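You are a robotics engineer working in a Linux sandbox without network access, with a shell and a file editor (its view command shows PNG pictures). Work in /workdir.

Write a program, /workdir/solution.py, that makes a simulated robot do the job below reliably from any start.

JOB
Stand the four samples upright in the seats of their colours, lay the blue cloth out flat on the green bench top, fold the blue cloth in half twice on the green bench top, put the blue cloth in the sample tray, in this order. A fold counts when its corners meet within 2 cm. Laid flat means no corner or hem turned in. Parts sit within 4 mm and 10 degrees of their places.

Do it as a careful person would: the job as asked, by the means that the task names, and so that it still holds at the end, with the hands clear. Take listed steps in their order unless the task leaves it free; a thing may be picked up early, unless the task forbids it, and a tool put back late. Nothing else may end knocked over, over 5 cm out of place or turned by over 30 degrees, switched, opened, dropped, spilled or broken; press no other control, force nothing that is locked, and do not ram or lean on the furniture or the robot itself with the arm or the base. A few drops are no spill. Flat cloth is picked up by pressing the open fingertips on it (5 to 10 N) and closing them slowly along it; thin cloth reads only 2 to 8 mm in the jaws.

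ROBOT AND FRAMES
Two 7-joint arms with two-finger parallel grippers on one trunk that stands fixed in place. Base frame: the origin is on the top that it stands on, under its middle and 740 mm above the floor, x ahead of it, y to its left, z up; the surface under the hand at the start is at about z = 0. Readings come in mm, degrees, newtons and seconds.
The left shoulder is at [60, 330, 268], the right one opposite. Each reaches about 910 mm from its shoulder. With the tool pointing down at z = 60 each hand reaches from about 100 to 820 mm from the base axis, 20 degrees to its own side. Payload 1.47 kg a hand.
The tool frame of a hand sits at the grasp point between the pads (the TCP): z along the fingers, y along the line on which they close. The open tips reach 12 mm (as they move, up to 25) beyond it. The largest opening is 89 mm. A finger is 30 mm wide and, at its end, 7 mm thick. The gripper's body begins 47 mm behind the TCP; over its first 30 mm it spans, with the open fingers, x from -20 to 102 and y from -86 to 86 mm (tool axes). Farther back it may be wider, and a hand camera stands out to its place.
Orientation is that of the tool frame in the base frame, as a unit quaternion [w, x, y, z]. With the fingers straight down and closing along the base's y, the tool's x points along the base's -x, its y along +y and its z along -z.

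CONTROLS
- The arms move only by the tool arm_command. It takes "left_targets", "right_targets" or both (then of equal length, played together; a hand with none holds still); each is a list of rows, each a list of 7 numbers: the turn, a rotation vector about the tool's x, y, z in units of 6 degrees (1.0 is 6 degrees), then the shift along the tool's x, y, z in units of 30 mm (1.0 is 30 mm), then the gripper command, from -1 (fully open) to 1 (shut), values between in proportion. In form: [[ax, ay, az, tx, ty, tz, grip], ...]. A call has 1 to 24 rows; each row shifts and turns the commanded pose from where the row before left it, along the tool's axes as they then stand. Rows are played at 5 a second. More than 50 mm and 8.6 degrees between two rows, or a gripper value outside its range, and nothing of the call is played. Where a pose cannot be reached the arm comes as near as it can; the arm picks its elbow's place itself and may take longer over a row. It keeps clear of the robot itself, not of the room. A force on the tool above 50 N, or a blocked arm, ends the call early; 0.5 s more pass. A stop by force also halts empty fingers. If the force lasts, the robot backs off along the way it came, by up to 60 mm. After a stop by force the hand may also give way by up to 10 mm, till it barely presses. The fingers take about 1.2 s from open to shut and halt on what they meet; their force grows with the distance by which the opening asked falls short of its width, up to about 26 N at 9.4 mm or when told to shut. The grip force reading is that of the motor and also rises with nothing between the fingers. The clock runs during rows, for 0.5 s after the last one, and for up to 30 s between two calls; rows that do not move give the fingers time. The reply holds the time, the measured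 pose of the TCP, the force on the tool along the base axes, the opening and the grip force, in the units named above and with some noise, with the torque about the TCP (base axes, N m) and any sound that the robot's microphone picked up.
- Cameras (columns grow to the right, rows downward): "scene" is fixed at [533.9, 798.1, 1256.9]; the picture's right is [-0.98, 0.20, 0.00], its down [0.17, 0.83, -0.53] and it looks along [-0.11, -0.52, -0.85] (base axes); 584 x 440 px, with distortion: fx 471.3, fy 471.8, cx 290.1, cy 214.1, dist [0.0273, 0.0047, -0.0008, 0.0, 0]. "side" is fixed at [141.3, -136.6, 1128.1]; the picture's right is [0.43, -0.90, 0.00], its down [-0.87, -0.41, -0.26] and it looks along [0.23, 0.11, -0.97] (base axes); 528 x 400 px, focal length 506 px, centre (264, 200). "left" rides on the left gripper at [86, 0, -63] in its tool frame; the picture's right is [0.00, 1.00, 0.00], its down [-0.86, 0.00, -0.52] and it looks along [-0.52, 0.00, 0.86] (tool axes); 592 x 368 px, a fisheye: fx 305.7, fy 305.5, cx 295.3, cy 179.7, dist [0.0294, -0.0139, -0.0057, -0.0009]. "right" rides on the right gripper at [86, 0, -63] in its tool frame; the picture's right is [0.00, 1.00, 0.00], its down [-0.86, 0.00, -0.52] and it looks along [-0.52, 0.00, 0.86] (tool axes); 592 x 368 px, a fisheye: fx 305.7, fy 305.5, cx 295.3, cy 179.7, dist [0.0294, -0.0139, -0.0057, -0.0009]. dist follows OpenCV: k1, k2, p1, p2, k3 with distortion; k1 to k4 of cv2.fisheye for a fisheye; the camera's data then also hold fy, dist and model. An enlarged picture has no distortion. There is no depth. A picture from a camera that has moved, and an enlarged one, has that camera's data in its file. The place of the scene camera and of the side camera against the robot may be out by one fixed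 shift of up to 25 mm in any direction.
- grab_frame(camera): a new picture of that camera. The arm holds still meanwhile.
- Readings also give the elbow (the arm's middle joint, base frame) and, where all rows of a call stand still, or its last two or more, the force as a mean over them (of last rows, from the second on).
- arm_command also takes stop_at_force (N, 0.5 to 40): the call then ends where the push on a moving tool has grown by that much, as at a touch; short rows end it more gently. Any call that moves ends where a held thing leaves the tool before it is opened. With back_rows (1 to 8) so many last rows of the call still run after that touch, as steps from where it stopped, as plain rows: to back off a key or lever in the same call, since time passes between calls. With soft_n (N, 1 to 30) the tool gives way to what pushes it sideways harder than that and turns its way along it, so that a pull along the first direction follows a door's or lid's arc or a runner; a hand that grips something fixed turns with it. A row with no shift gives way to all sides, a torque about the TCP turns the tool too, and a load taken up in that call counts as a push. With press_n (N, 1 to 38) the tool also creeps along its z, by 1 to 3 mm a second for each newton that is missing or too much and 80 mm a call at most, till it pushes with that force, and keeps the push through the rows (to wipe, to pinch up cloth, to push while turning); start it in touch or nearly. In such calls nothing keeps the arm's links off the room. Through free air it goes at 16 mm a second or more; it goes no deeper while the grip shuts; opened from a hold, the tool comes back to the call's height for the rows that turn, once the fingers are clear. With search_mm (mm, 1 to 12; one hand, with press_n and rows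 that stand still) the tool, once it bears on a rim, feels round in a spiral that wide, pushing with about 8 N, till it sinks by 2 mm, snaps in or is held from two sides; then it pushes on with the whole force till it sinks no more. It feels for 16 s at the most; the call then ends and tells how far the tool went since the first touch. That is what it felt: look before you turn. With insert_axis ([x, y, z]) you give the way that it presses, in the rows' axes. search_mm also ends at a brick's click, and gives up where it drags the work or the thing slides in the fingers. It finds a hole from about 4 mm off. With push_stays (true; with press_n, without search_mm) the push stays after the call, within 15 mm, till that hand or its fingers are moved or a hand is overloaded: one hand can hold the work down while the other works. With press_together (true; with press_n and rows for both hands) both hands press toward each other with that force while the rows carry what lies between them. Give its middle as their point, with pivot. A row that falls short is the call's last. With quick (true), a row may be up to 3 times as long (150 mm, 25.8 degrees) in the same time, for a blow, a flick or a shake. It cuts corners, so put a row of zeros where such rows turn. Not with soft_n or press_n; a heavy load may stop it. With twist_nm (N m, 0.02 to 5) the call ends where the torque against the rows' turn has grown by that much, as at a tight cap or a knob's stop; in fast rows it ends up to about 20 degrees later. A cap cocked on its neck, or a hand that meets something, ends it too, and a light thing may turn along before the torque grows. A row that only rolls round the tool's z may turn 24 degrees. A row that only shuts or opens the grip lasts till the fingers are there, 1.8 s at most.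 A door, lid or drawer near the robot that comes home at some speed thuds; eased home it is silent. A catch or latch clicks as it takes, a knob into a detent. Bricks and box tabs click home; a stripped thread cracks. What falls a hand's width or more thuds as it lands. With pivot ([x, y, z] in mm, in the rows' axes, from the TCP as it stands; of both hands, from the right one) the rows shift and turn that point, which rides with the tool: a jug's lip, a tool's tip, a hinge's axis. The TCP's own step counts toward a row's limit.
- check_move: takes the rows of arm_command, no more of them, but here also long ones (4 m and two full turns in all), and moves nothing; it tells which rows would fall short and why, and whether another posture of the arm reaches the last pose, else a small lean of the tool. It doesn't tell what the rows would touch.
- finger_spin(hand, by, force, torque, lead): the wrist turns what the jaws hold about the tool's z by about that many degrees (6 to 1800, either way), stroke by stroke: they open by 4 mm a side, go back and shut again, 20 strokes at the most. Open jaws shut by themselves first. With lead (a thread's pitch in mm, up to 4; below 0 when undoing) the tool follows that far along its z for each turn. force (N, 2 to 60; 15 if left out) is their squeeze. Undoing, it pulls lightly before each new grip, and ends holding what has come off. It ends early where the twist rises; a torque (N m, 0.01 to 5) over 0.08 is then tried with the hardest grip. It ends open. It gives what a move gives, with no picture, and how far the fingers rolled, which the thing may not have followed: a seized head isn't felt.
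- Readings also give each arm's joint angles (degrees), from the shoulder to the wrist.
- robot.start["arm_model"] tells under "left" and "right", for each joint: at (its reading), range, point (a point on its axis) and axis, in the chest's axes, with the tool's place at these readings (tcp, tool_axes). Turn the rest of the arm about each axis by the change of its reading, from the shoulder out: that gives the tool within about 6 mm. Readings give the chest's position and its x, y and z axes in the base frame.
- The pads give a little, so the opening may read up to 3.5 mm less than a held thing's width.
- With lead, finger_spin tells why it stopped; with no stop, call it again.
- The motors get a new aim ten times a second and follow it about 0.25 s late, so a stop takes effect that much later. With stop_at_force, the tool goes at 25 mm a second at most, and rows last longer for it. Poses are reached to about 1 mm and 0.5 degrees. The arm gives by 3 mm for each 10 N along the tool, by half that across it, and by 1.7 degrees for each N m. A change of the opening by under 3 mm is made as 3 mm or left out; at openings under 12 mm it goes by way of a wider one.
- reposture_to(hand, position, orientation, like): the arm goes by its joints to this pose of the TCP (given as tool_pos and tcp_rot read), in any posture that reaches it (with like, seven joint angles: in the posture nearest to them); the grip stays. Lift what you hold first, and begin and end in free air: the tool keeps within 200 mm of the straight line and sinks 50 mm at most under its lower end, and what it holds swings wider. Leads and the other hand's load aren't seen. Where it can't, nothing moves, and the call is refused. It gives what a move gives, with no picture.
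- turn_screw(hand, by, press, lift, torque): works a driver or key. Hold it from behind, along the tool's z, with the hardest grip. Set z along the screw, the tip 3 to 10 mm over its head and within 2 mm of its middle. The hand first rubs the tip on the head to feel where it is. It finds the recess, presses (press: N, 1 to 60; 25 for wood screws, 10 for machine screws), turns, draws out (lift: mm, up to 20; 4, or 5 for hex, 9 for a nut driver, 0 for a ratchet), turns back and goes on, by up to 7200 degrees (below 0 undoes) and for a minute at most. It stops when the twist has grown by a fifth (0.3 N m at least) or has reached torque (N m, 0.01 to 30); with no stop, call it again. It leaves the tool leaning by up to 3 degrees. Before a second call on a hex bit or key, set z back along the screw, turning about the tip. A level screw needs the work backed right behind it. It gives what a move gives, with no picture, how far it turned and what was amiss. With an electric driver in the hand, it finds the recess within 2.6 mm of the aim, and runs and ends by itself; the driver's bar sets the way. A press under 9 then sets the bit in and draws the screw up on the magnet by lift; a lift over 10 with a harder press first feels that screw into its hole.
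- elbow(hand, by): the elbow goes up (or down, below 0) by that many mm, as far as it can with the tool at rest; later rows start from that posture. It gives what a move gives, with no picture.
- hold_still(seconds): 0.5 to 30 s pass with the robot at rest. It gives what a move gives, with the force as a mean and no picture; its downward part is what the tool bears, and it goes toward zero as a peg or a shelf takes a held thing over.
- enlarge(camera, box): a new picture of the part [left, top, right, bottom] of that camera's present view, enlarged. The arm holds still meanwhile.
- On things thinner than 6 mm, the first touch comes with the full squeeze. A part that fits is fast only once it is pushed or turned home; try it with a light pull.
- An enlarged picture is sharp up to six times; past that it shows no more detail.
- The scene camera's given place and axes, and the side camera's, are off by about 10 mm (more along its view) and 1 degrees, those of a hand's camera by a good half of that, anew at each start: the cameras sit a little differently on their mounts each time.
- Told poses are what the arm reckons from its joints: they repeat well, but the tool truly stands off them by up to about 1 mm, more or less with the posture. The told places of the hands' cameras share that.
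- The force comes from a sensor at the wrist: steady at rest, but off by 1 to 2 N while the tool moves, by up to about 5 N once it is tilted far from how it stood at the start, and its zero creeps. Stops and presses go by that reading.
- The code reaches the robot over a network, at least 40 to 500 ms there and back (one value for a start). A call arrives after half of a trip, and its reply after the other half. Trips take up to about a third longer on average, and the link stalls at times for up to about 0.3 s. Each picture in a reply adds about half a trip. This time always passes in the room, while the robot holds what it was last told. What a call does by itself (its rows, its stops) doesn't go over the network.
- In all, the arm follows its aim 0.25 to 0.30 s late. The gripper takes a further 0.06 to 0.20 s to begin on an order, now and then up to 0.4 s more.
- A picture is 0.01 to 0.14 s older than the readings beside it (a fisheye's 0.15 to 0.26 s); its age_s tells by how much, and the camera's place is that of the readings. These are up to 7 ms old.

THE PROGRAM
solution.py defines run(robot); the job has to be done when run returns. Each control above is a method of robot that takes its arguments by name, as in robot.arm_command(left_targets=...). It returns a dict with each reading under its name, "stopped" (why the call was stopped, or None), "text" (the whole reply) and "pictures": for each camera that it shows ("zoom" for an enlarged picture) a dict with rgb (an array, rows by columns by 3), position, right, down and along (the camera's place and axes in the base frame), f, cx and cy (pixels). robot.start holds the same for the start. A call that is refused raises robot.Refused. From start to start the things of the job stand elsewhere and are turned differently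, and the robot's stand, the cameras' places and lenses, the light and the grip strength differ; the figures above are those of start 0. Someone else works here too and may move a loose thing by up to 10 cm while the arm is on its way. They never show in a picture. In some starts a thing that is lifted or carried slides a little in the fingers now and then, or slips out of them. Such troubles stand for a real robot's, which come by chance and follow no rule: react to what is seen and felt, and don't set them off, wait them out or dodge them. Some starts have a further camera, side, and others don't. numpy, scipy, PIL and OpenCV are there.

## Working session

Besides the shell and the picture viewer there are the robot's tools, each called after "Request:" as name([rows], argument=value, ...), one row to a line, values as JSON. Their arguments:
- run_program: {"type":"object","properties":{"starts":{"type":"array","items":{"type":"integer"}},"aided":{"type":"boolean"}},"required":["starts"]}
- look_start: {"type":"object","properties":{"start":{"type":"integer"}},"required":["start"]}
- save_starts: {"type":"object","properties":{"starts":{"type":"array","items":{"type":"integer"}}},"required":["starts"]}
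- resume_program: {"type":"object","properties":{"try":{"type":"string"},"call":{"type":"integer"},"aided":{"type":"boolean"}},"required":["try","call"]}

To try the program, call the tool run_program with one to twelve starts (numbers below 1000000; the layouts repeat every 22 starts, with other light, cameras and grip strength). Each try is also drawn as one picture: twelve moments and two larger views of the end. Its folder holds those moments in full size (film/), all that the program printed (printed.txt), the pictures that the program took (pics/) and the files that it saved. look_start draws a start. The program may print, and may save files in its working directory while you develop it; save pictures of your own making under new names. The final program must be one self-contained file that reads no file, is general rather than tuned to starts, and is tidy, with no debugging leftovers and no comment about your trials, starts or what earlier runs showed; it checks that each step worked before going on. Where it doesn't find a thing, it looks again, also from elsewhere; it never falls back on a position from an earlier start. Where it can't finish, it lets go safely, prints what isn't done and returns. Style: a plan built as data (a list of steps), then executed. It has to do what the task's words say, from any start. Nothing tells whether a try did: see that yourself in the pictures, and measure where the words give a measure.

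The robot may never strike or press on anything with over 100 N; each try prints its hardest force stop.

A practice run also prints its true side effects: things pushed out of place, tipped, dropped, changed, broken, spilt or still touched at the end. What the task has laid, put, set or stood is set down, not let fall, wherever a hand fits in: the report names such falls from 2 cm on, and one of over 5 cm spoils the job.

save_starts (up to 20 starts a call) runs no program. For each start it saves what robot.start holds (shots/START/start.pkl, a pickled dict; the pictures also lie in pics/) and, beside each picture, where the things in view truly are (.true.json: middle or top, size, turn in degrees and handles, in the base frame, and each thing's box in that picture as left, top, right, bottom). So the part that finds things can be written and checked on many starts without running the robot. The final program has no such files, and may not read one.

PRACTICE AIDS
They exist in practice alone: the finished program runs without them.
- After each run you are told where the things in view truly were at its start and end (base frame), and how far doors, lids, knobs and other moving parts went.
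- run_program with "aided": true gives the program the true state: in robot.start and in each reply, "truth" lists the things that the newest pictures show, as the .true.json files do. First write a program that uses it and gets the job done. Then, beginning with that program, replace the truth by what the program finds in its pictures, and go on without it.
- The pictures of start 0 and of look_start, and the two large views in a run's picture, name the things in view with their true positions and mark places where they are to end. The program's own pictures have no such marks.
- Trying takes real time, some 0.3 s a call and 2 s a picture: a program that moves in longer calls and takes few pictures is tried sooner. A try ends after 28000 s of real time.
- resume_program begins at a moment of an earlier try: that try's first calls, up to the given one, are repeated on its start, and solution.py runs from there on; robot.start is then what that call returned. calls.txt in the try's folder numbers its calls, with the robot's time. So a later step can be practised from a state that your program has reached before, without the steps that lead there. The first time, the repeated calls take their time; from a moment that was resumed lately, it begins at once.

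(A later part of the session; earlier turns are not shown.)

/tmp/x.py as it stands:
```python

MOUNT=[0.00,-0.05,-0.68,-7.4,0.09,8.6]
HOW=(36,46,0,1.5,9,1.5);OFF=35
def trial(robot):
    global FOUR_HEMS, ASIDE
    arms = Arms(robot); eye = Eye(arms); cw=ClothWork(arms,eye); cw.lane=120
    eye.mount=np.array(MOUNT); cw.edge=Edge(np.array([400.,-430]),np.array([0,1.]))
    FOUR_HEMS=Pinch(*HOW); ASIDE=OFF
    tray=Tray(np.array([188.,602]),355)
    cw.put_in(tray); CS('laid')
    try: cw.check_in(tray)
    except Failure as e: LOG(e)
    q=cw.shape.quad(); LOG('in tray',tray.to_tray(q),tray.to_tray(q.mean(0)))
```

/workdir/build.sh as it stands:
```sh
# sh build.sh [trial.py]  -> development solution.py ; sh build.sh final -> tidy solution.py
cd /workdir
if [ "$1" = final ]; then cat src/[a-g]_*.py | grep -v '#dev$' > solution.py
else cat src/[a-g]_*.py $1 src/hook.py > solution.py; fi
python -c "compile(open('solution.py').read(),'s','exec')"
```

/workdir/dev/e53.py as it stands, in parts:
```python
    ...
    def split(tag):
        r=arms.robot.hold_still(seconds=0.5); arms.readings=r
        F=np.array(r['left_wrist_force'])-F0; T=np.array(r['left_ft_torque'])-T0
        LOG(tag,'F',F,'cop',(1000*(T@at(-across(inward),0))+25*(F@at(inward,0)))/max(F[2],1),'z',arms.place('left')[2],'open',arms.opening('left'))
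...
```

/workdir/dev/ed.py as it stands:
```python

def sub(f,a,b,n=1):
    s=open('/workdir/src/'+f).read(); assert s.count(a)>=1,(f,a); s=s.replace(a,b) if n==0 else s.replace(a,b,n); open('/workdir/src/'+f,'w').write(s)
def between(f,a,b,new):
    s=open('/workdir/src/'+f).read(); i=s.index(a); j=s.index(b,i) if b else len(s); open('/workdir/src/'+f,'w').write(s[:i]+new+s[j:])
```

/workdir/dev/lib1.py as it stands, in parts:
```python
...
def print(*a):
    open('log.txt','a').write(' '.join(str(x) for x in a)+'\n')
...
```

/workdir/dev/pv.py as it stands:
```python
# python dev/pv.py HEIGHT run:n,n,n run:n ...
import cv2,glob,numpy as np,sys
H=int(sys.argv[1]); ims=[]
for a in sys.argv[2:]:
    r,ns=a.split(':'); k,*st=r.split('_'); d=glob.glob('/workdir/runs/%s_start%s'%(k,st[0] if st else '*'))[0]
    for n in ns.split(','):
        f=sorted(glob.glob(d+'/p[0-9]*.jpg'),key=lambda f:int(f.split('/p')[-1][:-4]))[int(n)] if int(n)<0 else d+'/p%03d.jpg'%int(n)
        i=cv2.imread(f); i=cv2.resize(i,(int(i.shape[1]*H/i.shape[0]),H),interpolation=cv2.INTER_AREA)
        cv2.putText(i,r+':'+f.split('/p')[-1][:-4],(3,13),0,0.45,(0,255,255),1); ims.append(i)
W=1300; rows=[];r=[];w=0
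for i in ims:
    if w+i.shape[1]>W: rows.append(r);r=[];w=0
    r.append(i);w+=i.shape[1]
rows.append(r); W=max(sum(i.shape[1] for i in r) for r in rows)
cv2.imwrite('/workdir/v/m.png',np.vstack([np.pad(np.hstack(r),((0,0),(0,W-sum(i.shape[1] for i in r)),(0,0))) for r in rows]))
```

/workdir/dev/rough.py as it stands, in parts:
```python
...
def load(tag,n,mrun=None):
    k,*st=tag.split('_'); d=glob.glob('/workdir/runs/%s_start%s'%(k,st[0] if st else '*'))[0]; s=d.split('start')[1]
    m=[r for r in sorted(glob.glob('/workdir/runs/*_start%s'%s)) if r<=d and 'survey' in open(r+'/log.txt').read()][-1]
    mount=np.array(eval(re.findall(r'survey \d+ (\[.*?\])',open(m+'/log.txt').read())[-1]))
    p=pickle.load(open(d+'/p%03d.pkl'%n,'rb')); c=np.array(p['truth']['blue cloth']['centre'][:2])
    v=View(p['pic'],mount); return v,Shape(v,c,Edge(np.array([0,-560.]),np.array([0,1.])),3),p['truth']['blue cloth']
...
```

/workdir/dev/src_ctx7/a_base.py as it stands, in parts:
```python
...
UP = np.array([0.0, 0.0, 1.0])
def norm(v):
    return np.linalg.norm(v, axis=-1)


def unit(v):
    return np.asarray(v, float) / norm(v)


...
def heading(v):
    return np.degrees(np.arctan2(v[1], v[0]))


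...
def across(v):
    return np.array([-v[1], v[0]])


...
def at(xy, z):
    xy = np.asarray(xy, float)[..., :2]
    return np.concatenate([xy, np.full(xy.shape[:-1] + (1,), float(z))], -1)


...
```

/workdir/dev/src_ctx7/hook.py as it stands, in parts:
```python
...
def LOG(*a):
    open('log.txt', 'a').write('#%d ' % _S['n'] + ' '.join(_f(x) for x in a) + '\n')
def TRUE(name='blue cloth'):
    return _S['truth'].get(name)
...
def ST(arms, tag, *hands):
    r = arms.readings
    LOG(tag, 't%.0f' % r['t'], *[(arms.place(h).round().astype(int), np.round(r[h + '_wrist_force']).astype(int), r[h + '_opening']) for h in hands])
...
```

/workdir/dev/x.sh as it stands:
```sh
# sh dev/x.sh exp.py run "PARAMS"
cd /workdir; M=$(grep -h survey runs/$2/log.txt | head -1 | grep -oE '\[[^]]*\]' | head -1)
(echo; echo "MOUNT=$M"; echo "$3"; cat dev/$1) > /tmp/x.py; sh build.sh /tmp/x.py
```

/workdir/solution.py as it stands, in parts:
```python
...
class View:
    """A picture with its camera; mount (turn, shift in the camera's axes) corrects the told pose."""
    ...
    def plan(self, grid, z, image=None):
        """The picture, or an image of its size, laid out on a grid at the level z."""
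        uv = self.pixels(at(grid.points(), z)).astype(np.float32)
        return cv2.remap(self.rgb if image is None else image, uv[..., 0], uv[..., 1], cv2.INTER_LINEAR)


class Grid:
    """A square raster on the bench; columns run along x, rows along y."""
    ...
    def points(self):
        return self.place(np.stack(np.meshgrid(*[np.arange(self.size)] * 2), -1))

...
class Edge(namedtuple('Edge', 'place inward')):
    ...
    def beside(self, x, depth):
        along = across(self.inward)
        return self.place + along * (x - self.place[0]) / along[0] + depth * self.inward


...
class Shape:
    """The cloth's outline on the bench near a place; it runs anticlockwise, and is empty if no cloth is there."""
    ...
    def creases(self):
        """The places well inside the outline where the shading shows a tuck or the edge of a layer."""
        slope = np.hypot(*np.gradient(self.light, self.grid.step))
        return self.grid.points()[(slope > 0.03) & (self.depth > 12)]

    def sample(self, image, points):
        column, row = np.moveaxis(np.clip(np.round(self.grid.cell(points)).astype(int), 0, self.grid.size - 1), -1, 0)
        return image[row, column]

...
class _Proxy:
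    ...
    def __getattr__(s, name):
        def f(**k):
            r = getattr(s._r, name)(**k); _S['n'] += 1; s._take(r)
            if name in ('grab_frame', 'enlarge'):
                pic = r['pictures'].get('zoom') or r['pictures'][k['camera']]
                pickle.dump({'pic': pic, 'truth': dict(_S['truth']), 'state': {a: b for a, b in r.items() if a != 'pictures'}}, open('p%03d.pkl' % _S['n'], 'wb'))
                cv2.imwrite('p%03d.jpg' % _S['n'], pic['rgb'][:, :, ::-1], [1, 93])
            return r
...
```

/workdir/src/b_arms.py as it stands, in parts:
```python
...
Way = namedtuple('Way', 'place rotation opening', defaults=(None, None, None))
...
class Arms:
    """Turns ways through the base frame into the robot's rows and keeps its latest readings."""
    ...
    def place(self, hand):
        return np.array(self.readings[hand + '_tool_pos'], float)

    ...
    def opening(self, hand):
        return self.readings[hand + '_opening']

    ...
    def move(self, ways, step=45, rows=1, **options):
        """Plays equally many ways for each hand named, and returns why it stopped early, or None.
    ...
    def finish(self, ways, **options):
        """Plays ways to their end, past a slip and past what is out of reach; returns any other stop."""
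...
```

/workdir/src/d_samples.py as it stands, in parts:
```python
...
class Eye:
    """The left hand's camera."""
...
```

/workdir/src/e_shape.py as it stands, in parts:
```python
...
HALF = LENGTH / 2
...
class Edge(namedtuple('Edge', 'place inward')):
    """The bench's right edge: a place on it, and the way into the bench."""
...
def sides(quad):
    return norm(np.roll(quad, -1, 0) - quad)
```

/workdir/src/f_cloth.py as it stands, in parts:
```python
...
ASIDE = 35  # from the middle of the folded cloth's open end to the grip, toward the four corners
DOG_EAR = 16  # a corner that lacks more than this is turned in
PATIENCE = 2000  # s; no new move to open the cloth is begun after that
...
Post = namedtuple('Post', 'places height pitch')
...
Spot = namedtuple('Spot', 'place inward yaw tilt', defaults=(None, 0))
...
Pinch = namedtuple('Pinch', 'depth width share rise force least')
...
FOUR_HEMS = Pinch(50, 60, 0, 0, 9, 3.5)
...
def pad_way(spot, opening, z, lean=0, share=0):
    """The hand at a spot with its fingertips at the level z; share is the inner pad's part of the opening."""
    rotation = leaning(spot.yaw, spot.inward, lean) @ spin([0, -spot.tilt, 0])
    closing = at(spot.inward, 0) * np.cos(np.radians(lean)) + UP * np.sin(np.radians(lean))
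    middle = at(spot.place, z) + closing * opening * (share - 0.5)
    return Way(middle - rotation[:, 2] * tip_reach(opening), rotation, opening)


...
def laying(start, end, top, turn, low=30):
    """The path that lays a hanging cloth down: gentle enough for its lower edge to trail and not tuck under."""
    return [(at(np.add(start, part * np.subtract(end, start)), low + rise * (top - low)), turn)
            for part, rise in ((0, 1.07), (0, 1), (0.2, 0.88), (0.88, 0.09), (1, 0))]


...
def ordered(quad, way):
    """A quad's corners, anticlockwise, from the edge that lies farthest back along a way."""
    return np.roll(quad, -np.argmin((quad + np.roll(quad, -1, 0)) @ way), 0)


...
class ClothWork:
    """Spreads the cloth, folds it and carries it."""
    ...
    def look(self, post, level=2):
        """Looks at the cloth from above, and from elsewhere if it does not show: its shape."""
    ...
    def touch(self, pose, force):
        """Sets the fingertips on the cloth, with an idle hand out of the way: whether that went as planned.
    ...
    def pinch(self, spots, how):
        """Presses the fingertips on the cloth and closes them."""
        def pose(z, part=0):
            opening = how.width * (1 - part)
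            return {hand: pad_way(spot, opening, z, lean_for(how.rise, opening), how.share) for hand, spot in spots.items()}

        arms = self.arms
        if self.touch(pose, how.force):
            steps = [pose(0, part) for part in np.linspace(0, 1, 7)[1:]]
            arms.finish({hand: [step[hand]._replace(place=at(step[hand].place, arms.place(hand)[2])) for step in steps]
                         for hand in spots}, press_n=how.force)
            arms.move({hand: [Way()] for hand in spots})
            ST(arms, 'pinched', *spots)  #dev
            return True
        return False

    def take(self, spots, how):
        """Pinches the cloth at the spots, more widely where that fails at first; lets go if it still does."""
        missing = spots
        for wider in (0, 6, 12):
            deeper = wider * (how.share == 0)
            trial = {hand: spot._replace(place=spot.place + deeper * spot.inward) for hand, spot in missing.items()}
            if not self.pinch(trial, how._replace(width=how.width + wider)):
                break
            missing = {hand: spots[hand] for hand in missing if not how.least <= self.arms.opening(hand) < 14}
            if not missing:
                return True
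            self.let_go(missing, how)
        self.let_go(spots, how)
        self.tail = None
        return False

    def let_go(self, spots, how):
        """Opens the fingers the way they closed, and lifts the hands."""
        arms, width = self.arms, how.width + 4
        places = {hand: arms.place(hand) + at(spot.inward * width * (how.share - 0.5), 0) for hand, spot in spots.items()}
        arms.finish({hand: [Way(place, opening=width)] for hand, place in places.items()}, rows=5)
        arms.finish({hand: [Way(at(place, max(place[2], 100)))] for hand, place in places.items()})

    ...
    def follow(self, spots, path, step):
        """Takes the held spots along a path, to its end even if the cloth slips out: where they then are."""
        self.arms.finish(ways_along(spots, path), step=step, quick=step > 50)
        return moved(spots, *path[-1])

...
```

View /workdir/v/m.png

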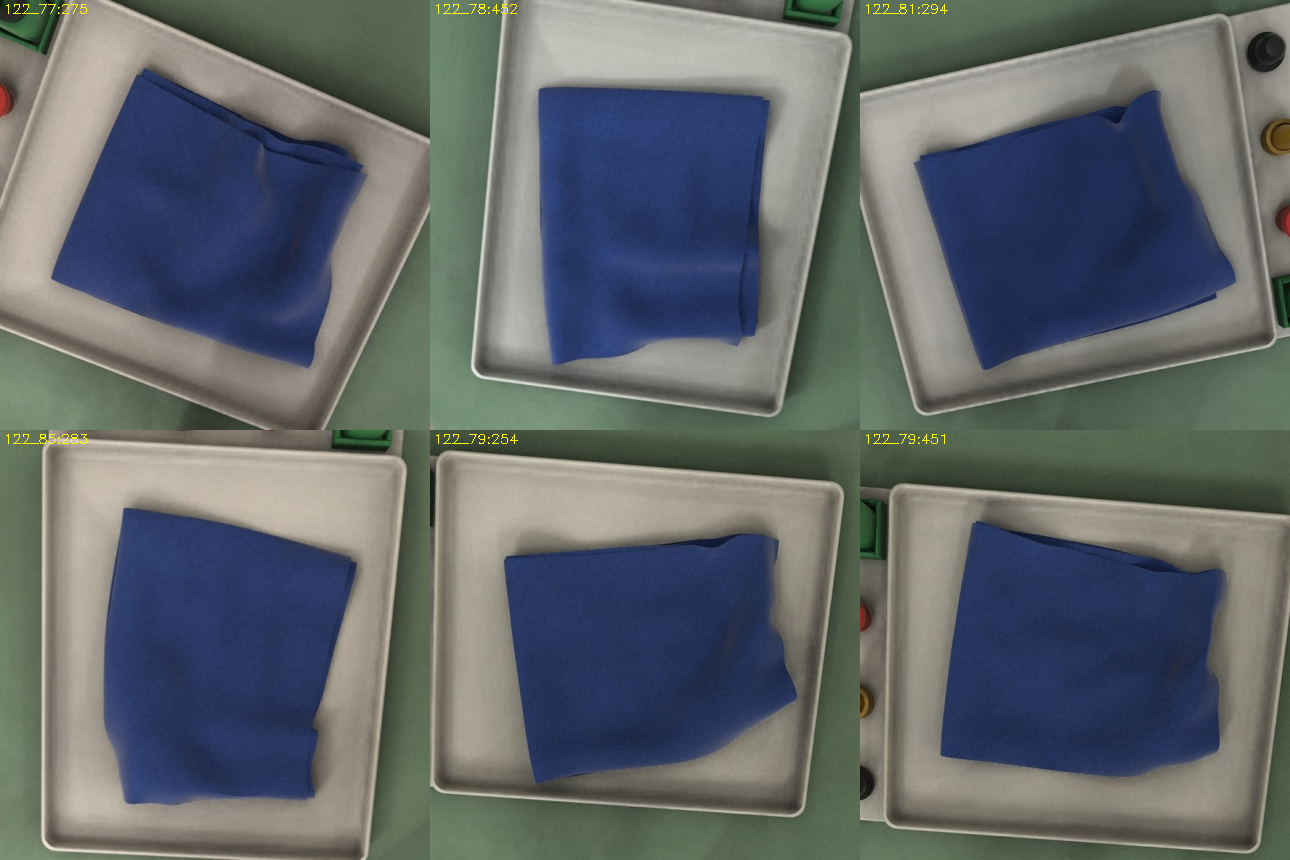

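```bash
cd /workdir; grep -E "pinched|hangs t|carried t" runs/122_start{77,78,79,80,81,84,85}/log.txt | grep -B1 -A1 "hangs t" | cut -c1-110; cat > dev/e59.py <<'E'
def G(tag):
    c=TRUE(); C=np.array(c['own_corners']); d=[C[i]-C[j] for i,j in combinations(range(4),2)]
    LOG(tag,C.astype(int),'3d %.0f'%max(norm(np.array(d))),'2d %.0f'%max(norm(np.array(d)[:,:2])),c['lies_open'],c['top_z'])
def trial(robot):
    global FOUR_HEMS, ASIDE
    arms = Arms(robot); eye = Eye(arms); cw=ClothWork(arms,eye); cw.lane=120
    eye.mount=np.array(MOUNT); cw.edge=Edge(np.array([400.,-430]),np.array([0,1.]))
    how=Pinch(*HOW)
    quad=np.array([[553.,-58],[395,-56],[392,-254],[549,-257]])
    along=unit(quad[1]-quad[0]); inward=across(along); hem=(quad[0]+quad[1])/2+OFF*along
    top=HALF+10
    spot=Spot(hem+how.depth*inward,inward,heading(-along)); spots={'left':spot}
    def pat(s,force=10,gap=0):
        cw.touch(lambda z:{'left':pad_way(s,gap,z,share=0.5)},force); arms.move({'left':[Way()]},rows=5,press_n=force)
        arms.finish({'left':[Way(at(arms.place('left'),95))]})
    if PRE:
        pat(spot._replace(place=hem+12*inward+8*along)); G('prepat')
    if not cw.pinch(spots,how): return
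    G('pinched')
    cw.follow(spots, [(at(spot.place + 0.15 * HALF * inward, 0.52 * top), 0), (at(spot.place, 1.15 * top), 0)], 20)
    G('hangs')
    mid=np.array([420,-60.]); back=inward
    start,end=mid+112*back, mid-58*back-OFF*across(back)
    path=laying(start,end,top,heading(start-end)-heading(inward),32)
    cw.follow(spots,path[:1],20); arms.move({'left':[Way()]},rows=5)
    s=cw.follow(spots,path[1:],20)['left']; G('down')
    cw.let_go({'left':s},how._replace(width=28)); G('laid')
    side=-across(s.inward)
    def W(out,z,aside=0): return pad_way(s._replace(place=s.place-out*s.inward+aside*side),0,z,share=0.5)
    arms.finish({'left':[W(-25,70,10),W(-25,26,10),W(50,24,10),W(50,70,10)]},step=15); G('swept')
    pat(s._replace(place=s.place-10*s.inward+15*side)); G('pat')
    arms.finish({'left':[W(-35,70,15),W(-35,8,15),W(55,8,15),W(55,70,15)]},step=10); G('ploughed')
    q=ordered(cw.look(Post([mid],480,20),4).quad(),(0,-1)); LOG(sides(q)); G('seen')
E
sh dev/x.sh e59.py 102_start73 "HOW=(50,60,0,2,9,3.5);OFF=42;PRE=0"
```

```text
runs/122_start77/log.txt:#259 pinched t643 ([436,-156,27],[0,3,12],7.2)
runs/122_start77/log.txt:#262 hangs t648 ([432,-156,227],[0,0,0],6.5)
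runs/122_start77/log.txt:#265 carried t662 ([256,546,221],[0,0,0],4.9)
--
runs/122_start78/log.txt:#436 pinched t978 ([435,-57,27],[0,3,12],6.8)
runs/122_start78/log.txt:#439 hangs t983 ([431,-60,227],[0,0,0],5.7)
runs/122_start78/log.txt:#442 carried t996 ([222,686,221],[0,0,0],5.2)
--
runs/122_start79/log.txt:#238 pinched t492 ([436,-104,27],[0,3,12],5.9)
runs/122_start79/log.txt:#241 hangs t496 ([431,-106,227],[0,0,-1],5.5)
runs/122_start79/log.txt:#244 carried t509 ([279,620,220],[0,1,0],4.3)
--
runs/122_start79/log.txt:#435 pinched t895 ([432,-106,27],[0,2,11],4.7)
runs/122_start79/log.txt:#438 hangs t899 ([427,-108,228],[0,0,0],4.3)
runs/122_start79/log.txt:#441 carried t913 ([279,620,221],[0,0,0],3.9)
--
runs/122_start80/log.txt:#745 pinched t1502 ([429,-107,27],[1,1,12],6.4)
runs/122_start80/log.txt:#748 hangs t1506 ([422,-108,228],[0,0,0],5.2)
runs/122_start80/log.txt:#751 carried t1520 ([259,675,221],[0,0,0],4.4)
--
runs/122_start81/log.txt:#278 pinched t659 ([427,-154,27],[-1,1,12],7.2)
runs/122_start81/log.txt:#281 hangs t664 ([424,-155,227],[0,0,0],6.4)
runs/122_start81/log.txt:#284 carried t678 ([245,530,221],[0,0,0],4.3)
--
runs/122_start84/log.txt:#270 pinched t530 ([437,-96,28],[-1,2,13],12.3)
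runs/122_start84/log.txt:#273 hangs t534 ([432,-96,226],[0,0,-1],10.8)
runs/122_start84/log.txt:#276 carried t548 ([232,726,222],[0,0,-1],2.4)
--
runs/122_start85/log.txt:#267 pinched t541 ([436,-99,27],[0,2,12],4.4)
runs/122_start85/log.txt:#270 hangs t545 ([432,-101,228],[0,0,0],4.1)
runs/122_start85/log.txt:#273 carried t558 ([317,656,220],[-1,0,-1],4.1)
```

Request:
resume_program(try="102_start73", call=230, aided=true)

```text
start 73: the program ran to its end; ended at 535 s after 25 calls; force stops 0; side effects: none; picture: runs/123_start73/film.png
truly, at the start (base frame, mm): green handle middle [239.0, 626.0, 30.0], turned -5.0 degrees; red runner middle [226.0, 532.0, 20.0], turned -5.0 degrees; brass ferrule middle [136.0, 535.0, 27.0], turned -5.0 degrees; black end cap middle [149.0, 629.0, 16.0], turned -5.0 degrees; blue cloth middle [164.0, -154.0, 19.0], its own corners [[159.0, -167.0, 1.0], [194.0, -268.0, 13.0], [179.0, -233.0, 1.0], [24.0, -58.0, 1.0]], 29% lying open; green bench top top [345.0, 195.0, 0.0], turned -90.0 degrees; sample tray top [187.0, 601.0, 4.0], turned -5.0 degrees; sample tray middle [184.0, 571.0, 14.0], turned -5.0 degrees
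truly, at the end (base frame, mm): green handle middle [86.0, 450.0, 31.0], turned -9.0 degrees; red runner middle [144.0, 445.0, 21.0], turned -4.0 degrees; brass ferrule middle [201.0, 440.0, 28.0], turned -5.0 degrees; black end cap middle [260.0, 434.0, 17.0], turned -4.0 degrees; blue cloth middle [417.0, -32.0, 4.0], its own corners [[336.0, 39.0, 1.0], [335.0, 38.0, 1.0], [339.0, 65.0, 2.0], [352.0, 66.0, 20.0]], 26% lying open; green bench top top [345.0, 195.0, 0.0], turned -90.0 degrees; sample tray top [187.0, 601.0, 4.0], turned -5.0 degrees
```

```bash
cd /workdir; cat runs/123_start73/log.txt
```

```text
#6 pinched t494 ([432,-103,26],[0,2,8],12.5)
#6 pinched [[397,-95,2],[398,-95,4],[398,-94,2],[423,-97,35]] 3d 42 2d 26 0.23 35.0
#7 hangs [[396,-102,202],[396,-100,206],[393,-94,215],[419,-106,244]] 3d 48 2d 29 0.07 244
#10 down [[342,-5,4],[342,-4,8],[339,4,17],[366,-5,46]] 3d 48 2d 28 0.22 46.0
#12 laid [[335,15,1],[336,15,2],[336,29,10],[364,30,35]] 3d 47 2d 33 0.25 35.0
#13 swept [[336,23,1],[337,24,1],[338,41,8],[352,46,33]] 3d 43 2d 28 0.25 33.0
#18 pat [[335,25,1],[335,27,1],[335,44,3],[347,47,20]] 3d 31 2d 25 0.26 20.0
#20 ploughed [[336,39,1],[335,38,1],[339,65,2],[352,66,20]] 3d 38 2d 33 0.26 20.0
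#25 look 0.26 (((336,39,1),(335,38,1),(339,65,2),(352,66,20)),0.26,20.0)
#25 [153,195,161,193]
#25 seen [[336,39,1],[335,38,1],[339,65,2],[352,66,20]] 3d 38 2d 33 0.26 20.0
#25 END real 134
```

```bash
cd /workdir; cat > /tmp/e.py <<'E'
exec(open('dev/ed.py').read())
sub('f_cloth.py',"""            arms.move({hand: [Way()] for hand in spots})
            ST(arms, 'pinched', *spots)  #dev
""","""            arms.move({hand: [Way()] for hand in spots})
            ST(arms, 'pinched', *spots)  #dev
            for _ in range(3):
                self.squeeze([hand for hand in spots if JAMMED < arms.opening(hand)])
""")
sub('f_cloth.py',"""    def take(self, spots, how):""","""    def squeeze(self, hands):
        \"\"\"Eases the fingers and shuts them anew, which collapses a crease that stands edgewise between them.\"\"\"
        arms = self.arms
        if hands:
            arms.finish({hand: [Way(arms.place(hand) + UP, opening=arms.opening(hand) + 4), Way(opening=0), Way(), Way()]
                         for hand in hands}, rows=2)
            ST(arms, 'squeezed', *hands)  #dev

    def take(self, spots, how):""")
sub('f_cloth.py',"DOG_EAR = 16 ","JAMMED = 9  # shut fingers that stay wider apart than this hardly hold the cloth\nDOG_EAR = 16 ")
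s=open('dev/e59.py').read()
s=s.replace("    arms.finish({'left':[W(-25,70,10),W(-25,26,10),W(50,24,10),W(50,70,10)]},step=15); G('swept')\n","")
s=s.replace("    arms.finish({'left':[W(-35,70,15),W(-35,8,15),W(55,8,15),W(55,70,15)]},step=10); G('ploughed')\n","")
s=s.replace("    q=ordered(cw.look(Post([mid],480,20),4).quad(),(0,-1)); LOG(sides(q)); G('seen')\n","")
s=s.replace("15*side","(50-OFF)*side")
open('dev/e59.py','w').write(s)
E
python /tmp/e.py; sh dev/x.sh e59.py 102_start73 "HOW=(50,60,0,-0.7,12,3.5);OFF=35;PRE=1"
```

```text
(no output)
```

Request:
resume_program(try="102_start73", call=230, aided=true)

```text
start 73: the program ran to its end; ended at 525 s after 22 calls; force stops 0; side effects: none; picture: runs/124_start73/film.png
truly, at the start (base frame, mm): green handle middle [239.0, 626.0, 30.0], turned -5.0 degrees; red runner middle [226.0, 532.0, 20.0], turned -5.0 degrees; brass ferrule middle [136.0, 535.0, 27.0], turned -5.0 degrees; black end cap middle [149.0, 629.0, 16.0], turned -5.0 degrees; blue cloth middle [164.0, -154.0, 19.0], its own corners [[159.0, -167.0, 1.0], [194.0, -268.0, 13.0], [179.0, -233.0, 1.0], [24.0, -58.0, 1.0]], 29% lying open; green bench top top [345.0, 195.0, 0.0], turned -90.0 degrees; sample tray top [187.0, 601.0, 4.0], turned -5.0 degrees; sample tray middle [184.0, 571.0, 14.0], turned -5.0 degrees
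truly, at the end (base frame, mm): green handle middle [86.0, 450.0, 31.0], turned -9.0 degrees; red runner middle [144.0, 445.0, 21.0], turned -4.0 degrees; brass ferrule middle [201.0, 440.0, 28.0], turned -5.0 degrees; black end cap middle [260.0, 434.0, 17.0], turned -4.0 degrees; blue cloth middle [424.0, -49.0, 5.0], its own corners [[336.0, 12.0, 1.0], [338.0, 16.0, 1.0], [340.0, 32.0, 1.0], [343.0, 32.0, 3.0]], 25% lying open; green bench top top [345.0, 195.0, 0.0], turned -90.0 degrees; sample tray top [187.0, 601.0, 4.0], turned -5.0 degrees
```

```bash
cd /workdir; sh dev/x.sh e59.py 102_start73 "HOW=(50,60,0,-0.7,12,3.5);OFF=57;PRE=0"
```

```text
(no output)
```

Request:
resume_program(try="102_start73", call=230, aided=true)

```text
start 73: the program ran to its end; ended at 516 s after 17 calls; force stops 0; side effects: none; picture: runs/125_start73/film.png
truly, at the start (base frame, mm): green handle middle [239.0, 626.0, 30.0], turned -5.0 degrees; red runner middle [226.0, 532.0, 20.0], turned -5.0 degrees; brass ferrule middle [136.0, 535.0, 27.0], turned -5.0 degrees; black end cap middle [149.0, 629.0, 16.0], turned -5.0 degrees; blue cloth middle [164.0, -154.0, 19.0], its own corners [[159.0, -167.0, 1.0], [194.0, -268.0, 13.0], [179.0, -233.0, 1.0], [24.0, -58.0, 1.0]], 29% lying open; green bench top top [345.0, 195.0, 0.0], turned -90.0 degrees; sample tray top [187.0, 601.0, 4.0], turned -5.0 degrees; sample tray middle [184.0, 571.0, 14.0], turned -5.0 degrees
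truly, at the end (base frame, mm): green handle middle [86.0, 450.0, 31.0], turned -9.0 degrees; red runner middle [144.0, 445.0, 21.0], turned -4.0 degrees; brass ferrule middle [201.0, 440.0, 28.0], turned -5.0 degrees; black end cap middle [260.0, 434.0, 17.0], turned -4.0 degrees; blue cloth middle [419.0, -47.0, 9.0], its own corners [[339.0, 19.0, 1.0], [338.0, 20.0, 1.0], [334.0, 35.0, 1.0], [337.0, 34.0, 2.0]], 23% lying open; green bench top top [345.0, 195.0, 0.0], turned -90.0 degrees; sample tray top [187.0, 601.0, 4.0], turned -5.0 degrees
```

```bash
cd /workdir; sh dev/x.sh e59.py 102_start73 "HOW=(50,60,0,-2,12,3.5);OFF=25;PRE=0"
```

```text
(no output)
```

Request:
resume_program(try="102_start73", call=230, aided=true)

```text
start 73: the program ran to its end; ended at 516 s after 17 calls; force stops 0; side effects: none; picture: runs/126_start73/film.png
truly, at the start (base frame, mm): green handle middle [239.0, 626.0, 30.0], turned -5.0 degrees; red runner middle [226.0, 532.0, 20.0], turned -5.0 degrees; brass ferrule middle [136.0, 535.0, 27.0], turned -5.0 degrees; black end cap middle [149.0, 629.0, 16.0], turned -5.0 degrees; blue cloth middle [164.0, -154.0, 19.0], its own corners [[159.0, -167.0, 1.0], [194.0, -268.0, 13.0], [179.0, -233.0, 1.0], [24.0, -58.0, 1.0]], 29% lying open; green bench top top [345.0, 195.0, 0.0], turned -90.0 degrees; sample tray top [187.0, 601.0, 4.0], turned -5.0 degrees; sample tray middle [184.0, 571.0, 14.0], turned -5.0 degrees
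truly, at the end (base frame, mm): green handle middle [86.0, 450.0, 31.0], turned -9.0 degrees; red runner middle [144.0, 445.0, 21.0], turned -4.0 degrees; brass ferrule middle [201.0, 440.0, 28.0], turned -5.0 degrees; black end cap middle [260.0, 434.0, 17.0], turned -4.0 degrees; blue cloth middle [422.0, -51.0, 6.0], its own corners [[345.0, 18.0, 1.0], [342.0, 19.0, 1.0], [342.0, 37.0, 1.0], [344.0, 34.0, 10.0]], 25% lying open; green bench top top [345.0, 195.0, 0.0], turned -90.0 degrees; sample tray top [187.0, 601.0, 4.0], turned -5.0 degrees
```

```bash
cd /workdir; cat runs/12[456]_start73/log.txt
```

```text
#6 prepat [[396,-60,1],[398,-66,2],[396,-56,2],[401,-62,10]] 3d 11 2d 10 0.27 15.0
#11 pinched t503 ([441,-107,28],[0,4,17],6.9)
#11 pinched [[402,-94,1],[404,-95,4],[403,-98,14],[407,-99,20]] 3d 20 2d 7 0.23 34.0
#12   short 12 left [438,-107,236,-0.73] [18,26,40,89,-18,72,-120]
#12 hangs [[396,-99,193],[398,-98,198],[397,-98,210],[401,-98,216]] 3d 24 2d 5 0.08 230
#15 down [[347,-3,1],[348,-1,5],[347,-1,17],[351,-1,23]] 3d 22 2d 4 0.22 38.0
#17 laid [[344,-1,1],[341,11,6],[343,19,1],[346,24,6]] 3d 26 2d 25 0.24 23.0
#22 pat [[336,12,1],[338,16,1],[340,32,1],[343,32,3]] 3d 21 2d 21 0.25 19.0
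#22 END real 136
#6 pinched t494 ([419,-108,28],[1,3,18],5.6)
#6 pinched [[401,-102,2],[402,-103,6],[396,-104,14],[404,-105,20]] 3d 18 2d 8 0.23 36.0
#7   short 12 left [416,-106,236,-0.73] [17,24,41,93,-16,71,-120]
#7 hangs [[395,-104,197],[397,-104,202],[391,-103,211],[399,-104,216]] 3d 19 2d 8 0.08 230
#10 down [[345,-6,4],[346,-5,9],[340,-7,18],[348,-5,23]] 3d 19 2d 8 0.20 38.0
#12 laid [[341,13,1],[341,13,3],[337,13,1],[341,22,1]] 3d 10 2d 10 0.22 31.0
#17 pat [[339,19,1],[338,20,1],[334,35,1],[337,34,2]] 3d 17 2d 17 0.23 30.0
#17 END real 156
#6 pinched t494 ([452,-108,28],[0,5,21],7.9)
#6 pinched [[403,-86,3],[405,-86,5],[408,-86,13],[412,-87,19]] 3d 18 2d 9 0.23 30.0
#7   short 13 left [448,-107,236,-0.73] [16,28,42,87,-19,73,-120]
#7 hangs [[395,-95,191],[398,-89,195],[402,-87,207],[408,-86,214]] 3d 28 2d 16 0.07 224
#10 down [[347,8,1],[347,9,4],[350,12,15],[356,15,22]] 3d 24 2d 11 0.22 34.0
#12 laid [[343,14,1],[341,15,3],[344,26,2],[348,28,7]] 3d 16 2d 15 0.24 23.0
#17 pat [[345,18,1],[342,19,1],[342,37,1],[344,34,10]] 3d 19 2d 19 0.25 20.0
#17 END real 123
```

```bash
cd /workdir; sh build.sh; cat > dev/hang.py <<'E'
import pickle,numpy as np
exec(open('/workdir/solution.py').read().split('import pickle, time')[0]); LOG=lambda *a:None
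for r,n in (('119_start73',14),('120_start73',14),('122_start77',262),('122_start78',439),('122_start79',241),('122_start79',438),('122_start80',748),('122_start81',281),('122_start85',270),('121_start73',14),('122_start84',273)):
    d=pickle.load(open(f'runs/{r}/p{n:03d}.pkl','rb')); v=View(d['pic']); p=np.array(d['state']['left_tool_pos'])
    sh=Shape(v,p,Edge(np.array([0,-900.]),np.array([0,1.])),0)
    q=sh.body-p[:2]
    print(r,n,'spread %.2f'%sh.spread,[int(np.ptp(q[(q[:,0]>a)&(q[:,0]<=b),1])) if ((q[:,0]>a)&(q[:,0]<=b)).any() else 0 for a,b in((-100,-50),(-50,0),(0,50),(50,100),(100,150),(150,200))], int(q[:,0].min()),int(q[:,0].max()))
E
python dev/hang.py; python - <<'E'
import cv2,glob
ims=[]
for r in ('124','125','126'):
    f=sorted(glob.glob(f'/workdir/runs/{r}_start73/film/*'))
    print(f[-3:])
E
```

```text
['/workdir/runs/124_start73/film/09_525s.png', '/workdir/runs/124_start73/film/10_525s.png', '/workdir/runs/124_start73/film/11_525s.png']
['/workdir/runs/125_start73/film/09_516s.png', '/workdir/runs/125_start73/film/10_516s.png', '/workdir/runs/125_start73/film/11_516s.png']
['/workdir/runs/126_start73/film/09_516s.png', '/workdir/runs/126_start73/film/10_516s.png', '/workdir/runs/126_start73/film/11_516s.png']Traceback (most recent call last):
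  File "/workdir/dev/hang.py", line 4, in <module>
    d=pickle.load(open(f'runs/{r}/p{n:03d}.pkl','rb')); v=View(d['pic']); p=np.array(d['state']['left_tool_pos'])
                                                                                     ~~~~~~~~~~^^^^^^^^^^^^^^^^^
KeyError: 'left_tool_pos'
```

View /workdir/runs/125_start73/film.png

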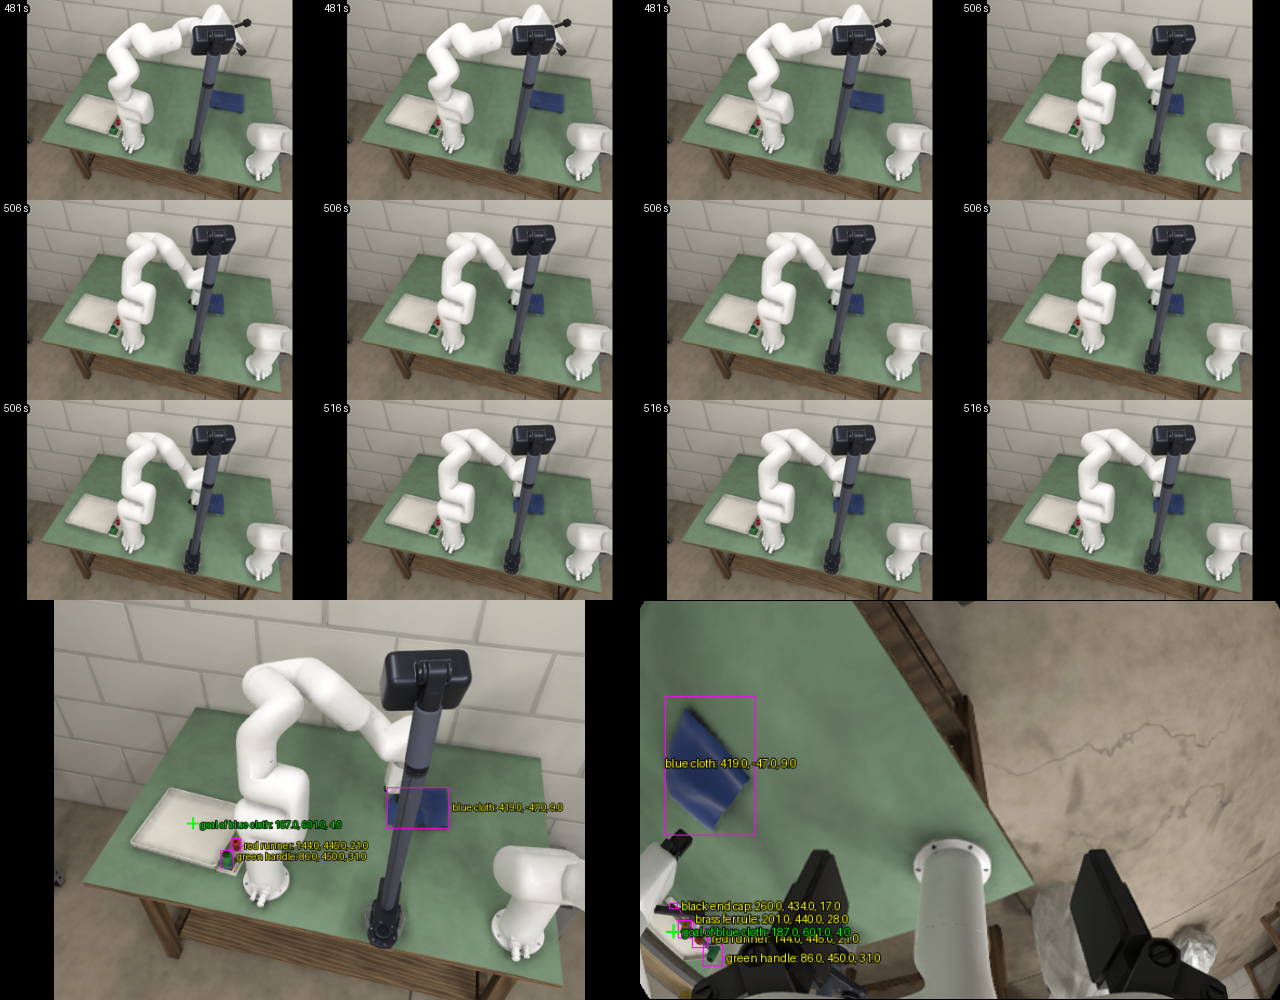

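```bash
cd /workdir; sed -i "s/p=np.array(d\['state'\]\['left_tool_pos'\])/p=v.eye+[86,0,0]/" dev/hang.py; python dev/hang.py; grep -E "quad|FOLD|pinched" runs/122_start79/log.txt | sed -n '/^#3[5-8]/p' | cut -c1-220;  grep -E "quad|FOLD|pinched" runs/122_start77/log.txt | sed -n '/^#\(39\|40\|41\)/p' | cut -c1-220; python dev/pv.py 320 122_79:370,386 122_77:396,412 122_78:242,259 122_80:509,534 122_84:467,485
```

```text
119_start73 14 spread 0.21 [12, 64, 64, 87, 109, 114] -51 400
120_start73 14 spread 0.27 [28, 66, 70, 94, 115, 123] -57 400
122_start77 262 spread 0.07 [0, 0, 0, 0, 0, 0] 244 373
122_start78 439 spread 0.19 [16, 45, 57, 72, 106, 114] -52 400
122_start79 241 spread 0.14 [0, 46, 61, 64, 67, 76] -42 400
122_start79 438 spread 0.33 [42, 45, 81, 97, 141, 229] -90 373
122_start80 748 spread 0.18 [37, 57, 67, 70, 66, 69] -58 400
122_start81 281 spread 0.26 [42, 51, 52, 174, 177, 163] -70 400
122_start85 270 spread 0.10 [0, 0, 0, 0, 0, 99] 153 352
121_start73 14 spread 0.46 [154, 172, 184, 193, 196, 181] -96 340
122_start84 273 spread 0.36 [102, 118, 130, 147, 141, 103] -54 400
#358 quad [2.5,-1.12,0.31,5.1] [2.5,1.05,12.4,6.8] [0.00,0.00,2.6,0.00] 3.7 9.7 72 (0@4,3@1,2@10,1@13)
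#370 quad [2.6,3.4,-0.20,3.0] [2.1,1.02,4.6,8.1] [0,0,0,0] 3.7 7.0 57 (0@4,3@1,2@4,1@15)
#375 pinched t764 ([374,153,26],[0,2,8],5.1) ([373,-195,26],[0,0,6],2.0)
#386 FOLD [-3.3,-4.6,0.10,7.5] 4.1 [3.5,3.5,0.89,4.5] 3 ([-21.0,17.0,12.0],[-2.0,5.0,0.00])
#396 quad [-0.44,0.82,2.8,0.08] [7.8,4.4,4.6,5.8] [0,0,0,0] 3.2 7.4 0 (0@6,3@4,2@7,1@12)
#401 pinched t996 ([397,150,26],[-1,-1,10],2.0) ([399,-198,26],[1,1,6],2.0)
#412 FOLD [-1.94,2.5,-2.9,12.6] 6.7 [7.6,1.94,4.9,19.6] 203 ([18.0,25.0,7.0],[-3.0,15.0,12.0])
```

View /workdir/v/m.png

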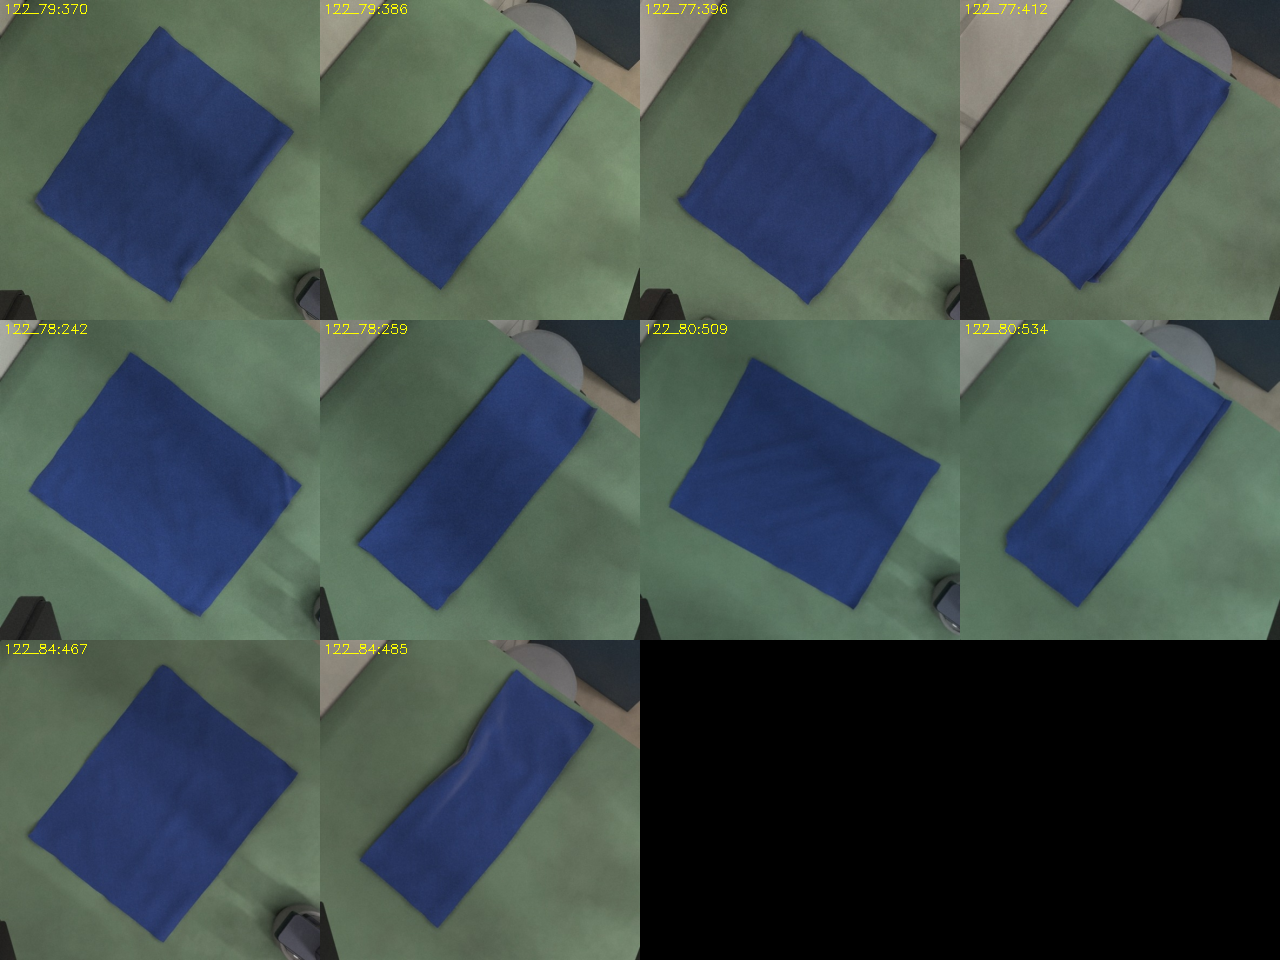

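```bash
cd /workdir; cat > dev/hang.py <<'E'
import pickle,numpy as np,glob,re
exec(open('/workdir/solution.py').read().split('import pickle, time')[0]); LOG=lambda *a:None
for r,n in (('119_start73',14),('120_start73',14),('122_start77',262),('122_start78',439),('122_start79',241),('122_start79',438),('122_start80',748),('122_start81',281),('122_start85',270),('121_start73',14),('122_start84',273)):
    d=pickle.load(open(f'runs/{r}/p{n:03d}.pkl','rb')); v=View(d['pic']); p=v.eye+[86,0,0]
    g=Grid(p,120,2); rr,gg,bb=np.moveaxis(v.plan(g,0).astype(float),-1,0)
    out=[]
    for t in (0,0.03):
        m=(bb-gg)/(rr+gg+bb+30)>t; x=g.points()[...,0]-p[0]
        out.append([int(m[(x>a)&(x<=b)].sum()*4/(b-a)) for a,b in ((-100,-50),(-50,0),(0,50),(50,100))])
    print(r,n,out)
for lg in sorted(glob.glob('runs/*/log.txt'))[-75:]:
    L=open(lg).read(); M=re.search(r'survey \d+ (\[[^]]*\])',L); E=re.search(r'edge \((\[[^]]*\]),(\[[^]]*\])\)',L)
    if not(M and E): continue
    for n,rest in re.findall(r'#(\d+) FOLD (.*\(\[.*)',L):
        try: d=pickle.load(open(lg[:-7]+'p%03d.pkl'%int(n),'rb'))
        except Exception: continue
        e=Edge(np.array(eval(E[1])),np.array(eval(E[2]))); sh=Shape(View(d['pic'],np.array(eval(M[1]))),e.beside(440,200),e,4)
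        c=sh.sample(sh.depth,sh.creases()); gp=np.array(eval(rest[rest.index('(['):]))
        print(lg[5:-8],n,[int((c>k).sum()) for k in (12,17,22)],rest[:rest.index('([')],'3d',norm(gp).astype(int),'2d',norm(gp[:,:2]).astype(int))
E
python dev/hang.py
```

```text
119_start73 14 [[1, 48, 62, 69], [1, 46, 60, 68]]
120_start73 14 [[4, 51, 68, 69], [3, 49, 65, 66]]
122_start77 262 [[5, 46, 62, 69], [5, 44, 59, 65]]
122_start78 439 [[1, 39, 56, 63], [1, 38, 54, 60]]
122_start79 241 [[0, 37, 58, 63], [0, 34, 57, 60]]
122_start79 438 [[35, 48, 68, 81], [33, 45, 67, 75]]
122_start80 748 [[7, 49, 66, 70], [6, 46, 64, 69]]
122_start81 281 [[17, 51, 52, 84], [16, 49, 51, 82]]
122_start85 270 [[0, 40, 69, 95], [0, 38, 67, 91]]
121_start73 14 [[65, 169, 181, 184], [63, 168, 180, 183]]
122_start84 273 [[8, 118, 124, 132], [6, 116, 122, 129]]
092_start67 224 [0, 0, 0] [-3.3,-5.6,-1.48,-1.31] 2.9 [2.2,0.62,1.42,2.8]  3d [14 20] 2d [14 12]
092_start67 406 [994, 826, 741] [-4.0,3.5,-20.0,8.8] 4.7 [5.4,0.86,2.9,5.7]  3d [25 43] 2d [25 43]
092_start68 169 [0, 0, 0] [-0.23,-1.98,-2.8,-1.95] 2.6 [4.7,1.60,1.53,4.2]  3d [ 3 80] 2d [ 3 77]
102_start66 236 [0, 0, 0] [0.58,-1.53,0.11,6.6] 3.6 [4.4,0.67,2.1,9.8] 0  3d [9 9] 2d [9 9]
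102_start67 835 [0, 0, 0] [-0.74,0.10,0.31,8.8] 2.4 [1.95,0.53,0.57,9.7] 0  3d [11 18] 2d [10  4]
102_start67 1164 [0, 0, 0] [-0.73,0.53,-1.39,7.8] 3.7 [3.4,0.56,1.03,9.7] 0  3d [12 27] 2d [12 27]
102_start67 1396 [33, 9, 0] [-0.91,0.95,-2.2,8.3] 8.4 [13.9,4.0,9.1,3.7] 32  3d [13 15] 2d [ 5 15]
102_start70 635 [10, 3, 2] [-2.6,-0.48,0.28,0.46] 6.9 [7.7,3.4,0.67,3.9] 7  3d [6 7] 2d [6 7]
102_start71 219 [9, 3, 0] [-0.43,0.86,0.01,3.3] 8.3 [2.7,0.95,1.60,10.1] 11  3d [10 10] 2d [10  2]
102_start71 396 [388, 343, 283] [-6.2,-0.23,-29.3,12.2] 27.0 [9.9,7.7,0.81,16.5] 390  3d [16 22] 2d [16 15]
102_start72 2938 [96, 34, 2] [0.83,-1.46,0.68,8.7] 5.0 [5.8,0.87,2.3,11.4] 98  3d [29 33] 2d [24 25]
102_start73 197 [2, 2, 0] [-0.89,2.0,-1.73,6.1] 3.0 [2.2,3.0,2.3,2.9] 3  3d [10  5] 2d [10  5]
102_start73 607 [0, 0, 0] [-1.23,-1.32,-1.06,5.0] 3.5 [7.8,0.71,1.93,1.43] 0  3d [ 9 20] 2d [ 9 20]
102_start74 240 [0, 0, 0] [1.07,-0.83,0.26,7.3] 6.3 [2.7,0.70,0.77,8.3] 0  3d [7 8] 2d [6 8]
102_start75 291 [0, 0, 0] [-2.4,-2.9,-2.3,7.4] 3.6 [11.4,2.1,2.4,3.6] 1  3d [9 4] 2d [9 4]
102_start75 880 [5, 0, 0] [-1.23,-5.0,0.80,1.99] 3.4 [3.8,1.05,1.93,10.6] 2  3d [ 3 10] 2d [ 3 10]
122_start77 220 [0, 0, 0] [0.53,2.9,0.79,3.0] 1.76 [5.1,0.52,0.48,4.1] 0  3d [5 5] 2d [5 5]
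122_start77 412 [214, 195, 170] [-1.94,2.5,-2.9,12.6] 6.7 [7.6,1.94,4.9,19.6] 203  3d [31 19] 2d [30 15]
122_start78 259 [34, 0, 0] [0.15,1.65,-1.29,4.9] 2.7 [7.8,0.15,1.61,4.5] 41  3d [ 8 24] 2d [6 1]
122_start78 397 [17, 14, 2] [1.99,5.1,-0.64,1.98] 4.1 [5.9,0.12,2.2,6.5] 17  3d [11 17] 2d [ 6 10]
122_start79 199 [1, 0, 0] [-5.5,-2.7,0.67,3.3] 4.9 [6.1,2.1,0.74,3.2] 0  3d [8 1] 2d [5 1]
122_start79 386 [2, 2, 0] [-3.3,-4.6,0.10,7.5] 4.1 [3.5,3.5,0.89,4.5] 3  3d [29  5] 2d [27  5]
122_start80 534 [176, 0, 0] [-3.9,0.93,0.77,5.6] 3.3 [3.8,2.3,12.4,6.0] 174  3d [ 8 13] 2d [ 3 13]
122_start80 706 [0, 0, 0] [-0.77,-1.95,-0.85,5.9] 4.5 [6.3,8.2,1.44,5.6] 0  3d [14  4] 2d [5 4]
122_start81 239 [0, 0, 0] [-4.7,-2.8,0.40,9.0] 4.1 [4.8,4.2,0.82,3.3] 0  3d [7 9] 2d [3 8]
122_start84 231 [0, 0, 0] [2.9,-2.3,-3.9,9.0] 4.1 [2.8,0.64,1.00,8.3] 0  3d [ 7 11] 2d [7 7]
122_start84 485 [37, 37, 37] [-7.8,-2.5,0.95,9.4] 14.7 [5.5,2.8,1.43,3.6] 40  3d [11  5] 2d [6 5]
122_start85 228 [0, 0, 0] [-1.24,5.5,0.56,1.71] 2.4 [1.80,0.89,0.73,5.3] 0  3d [6 9] 2d [6 8]
```

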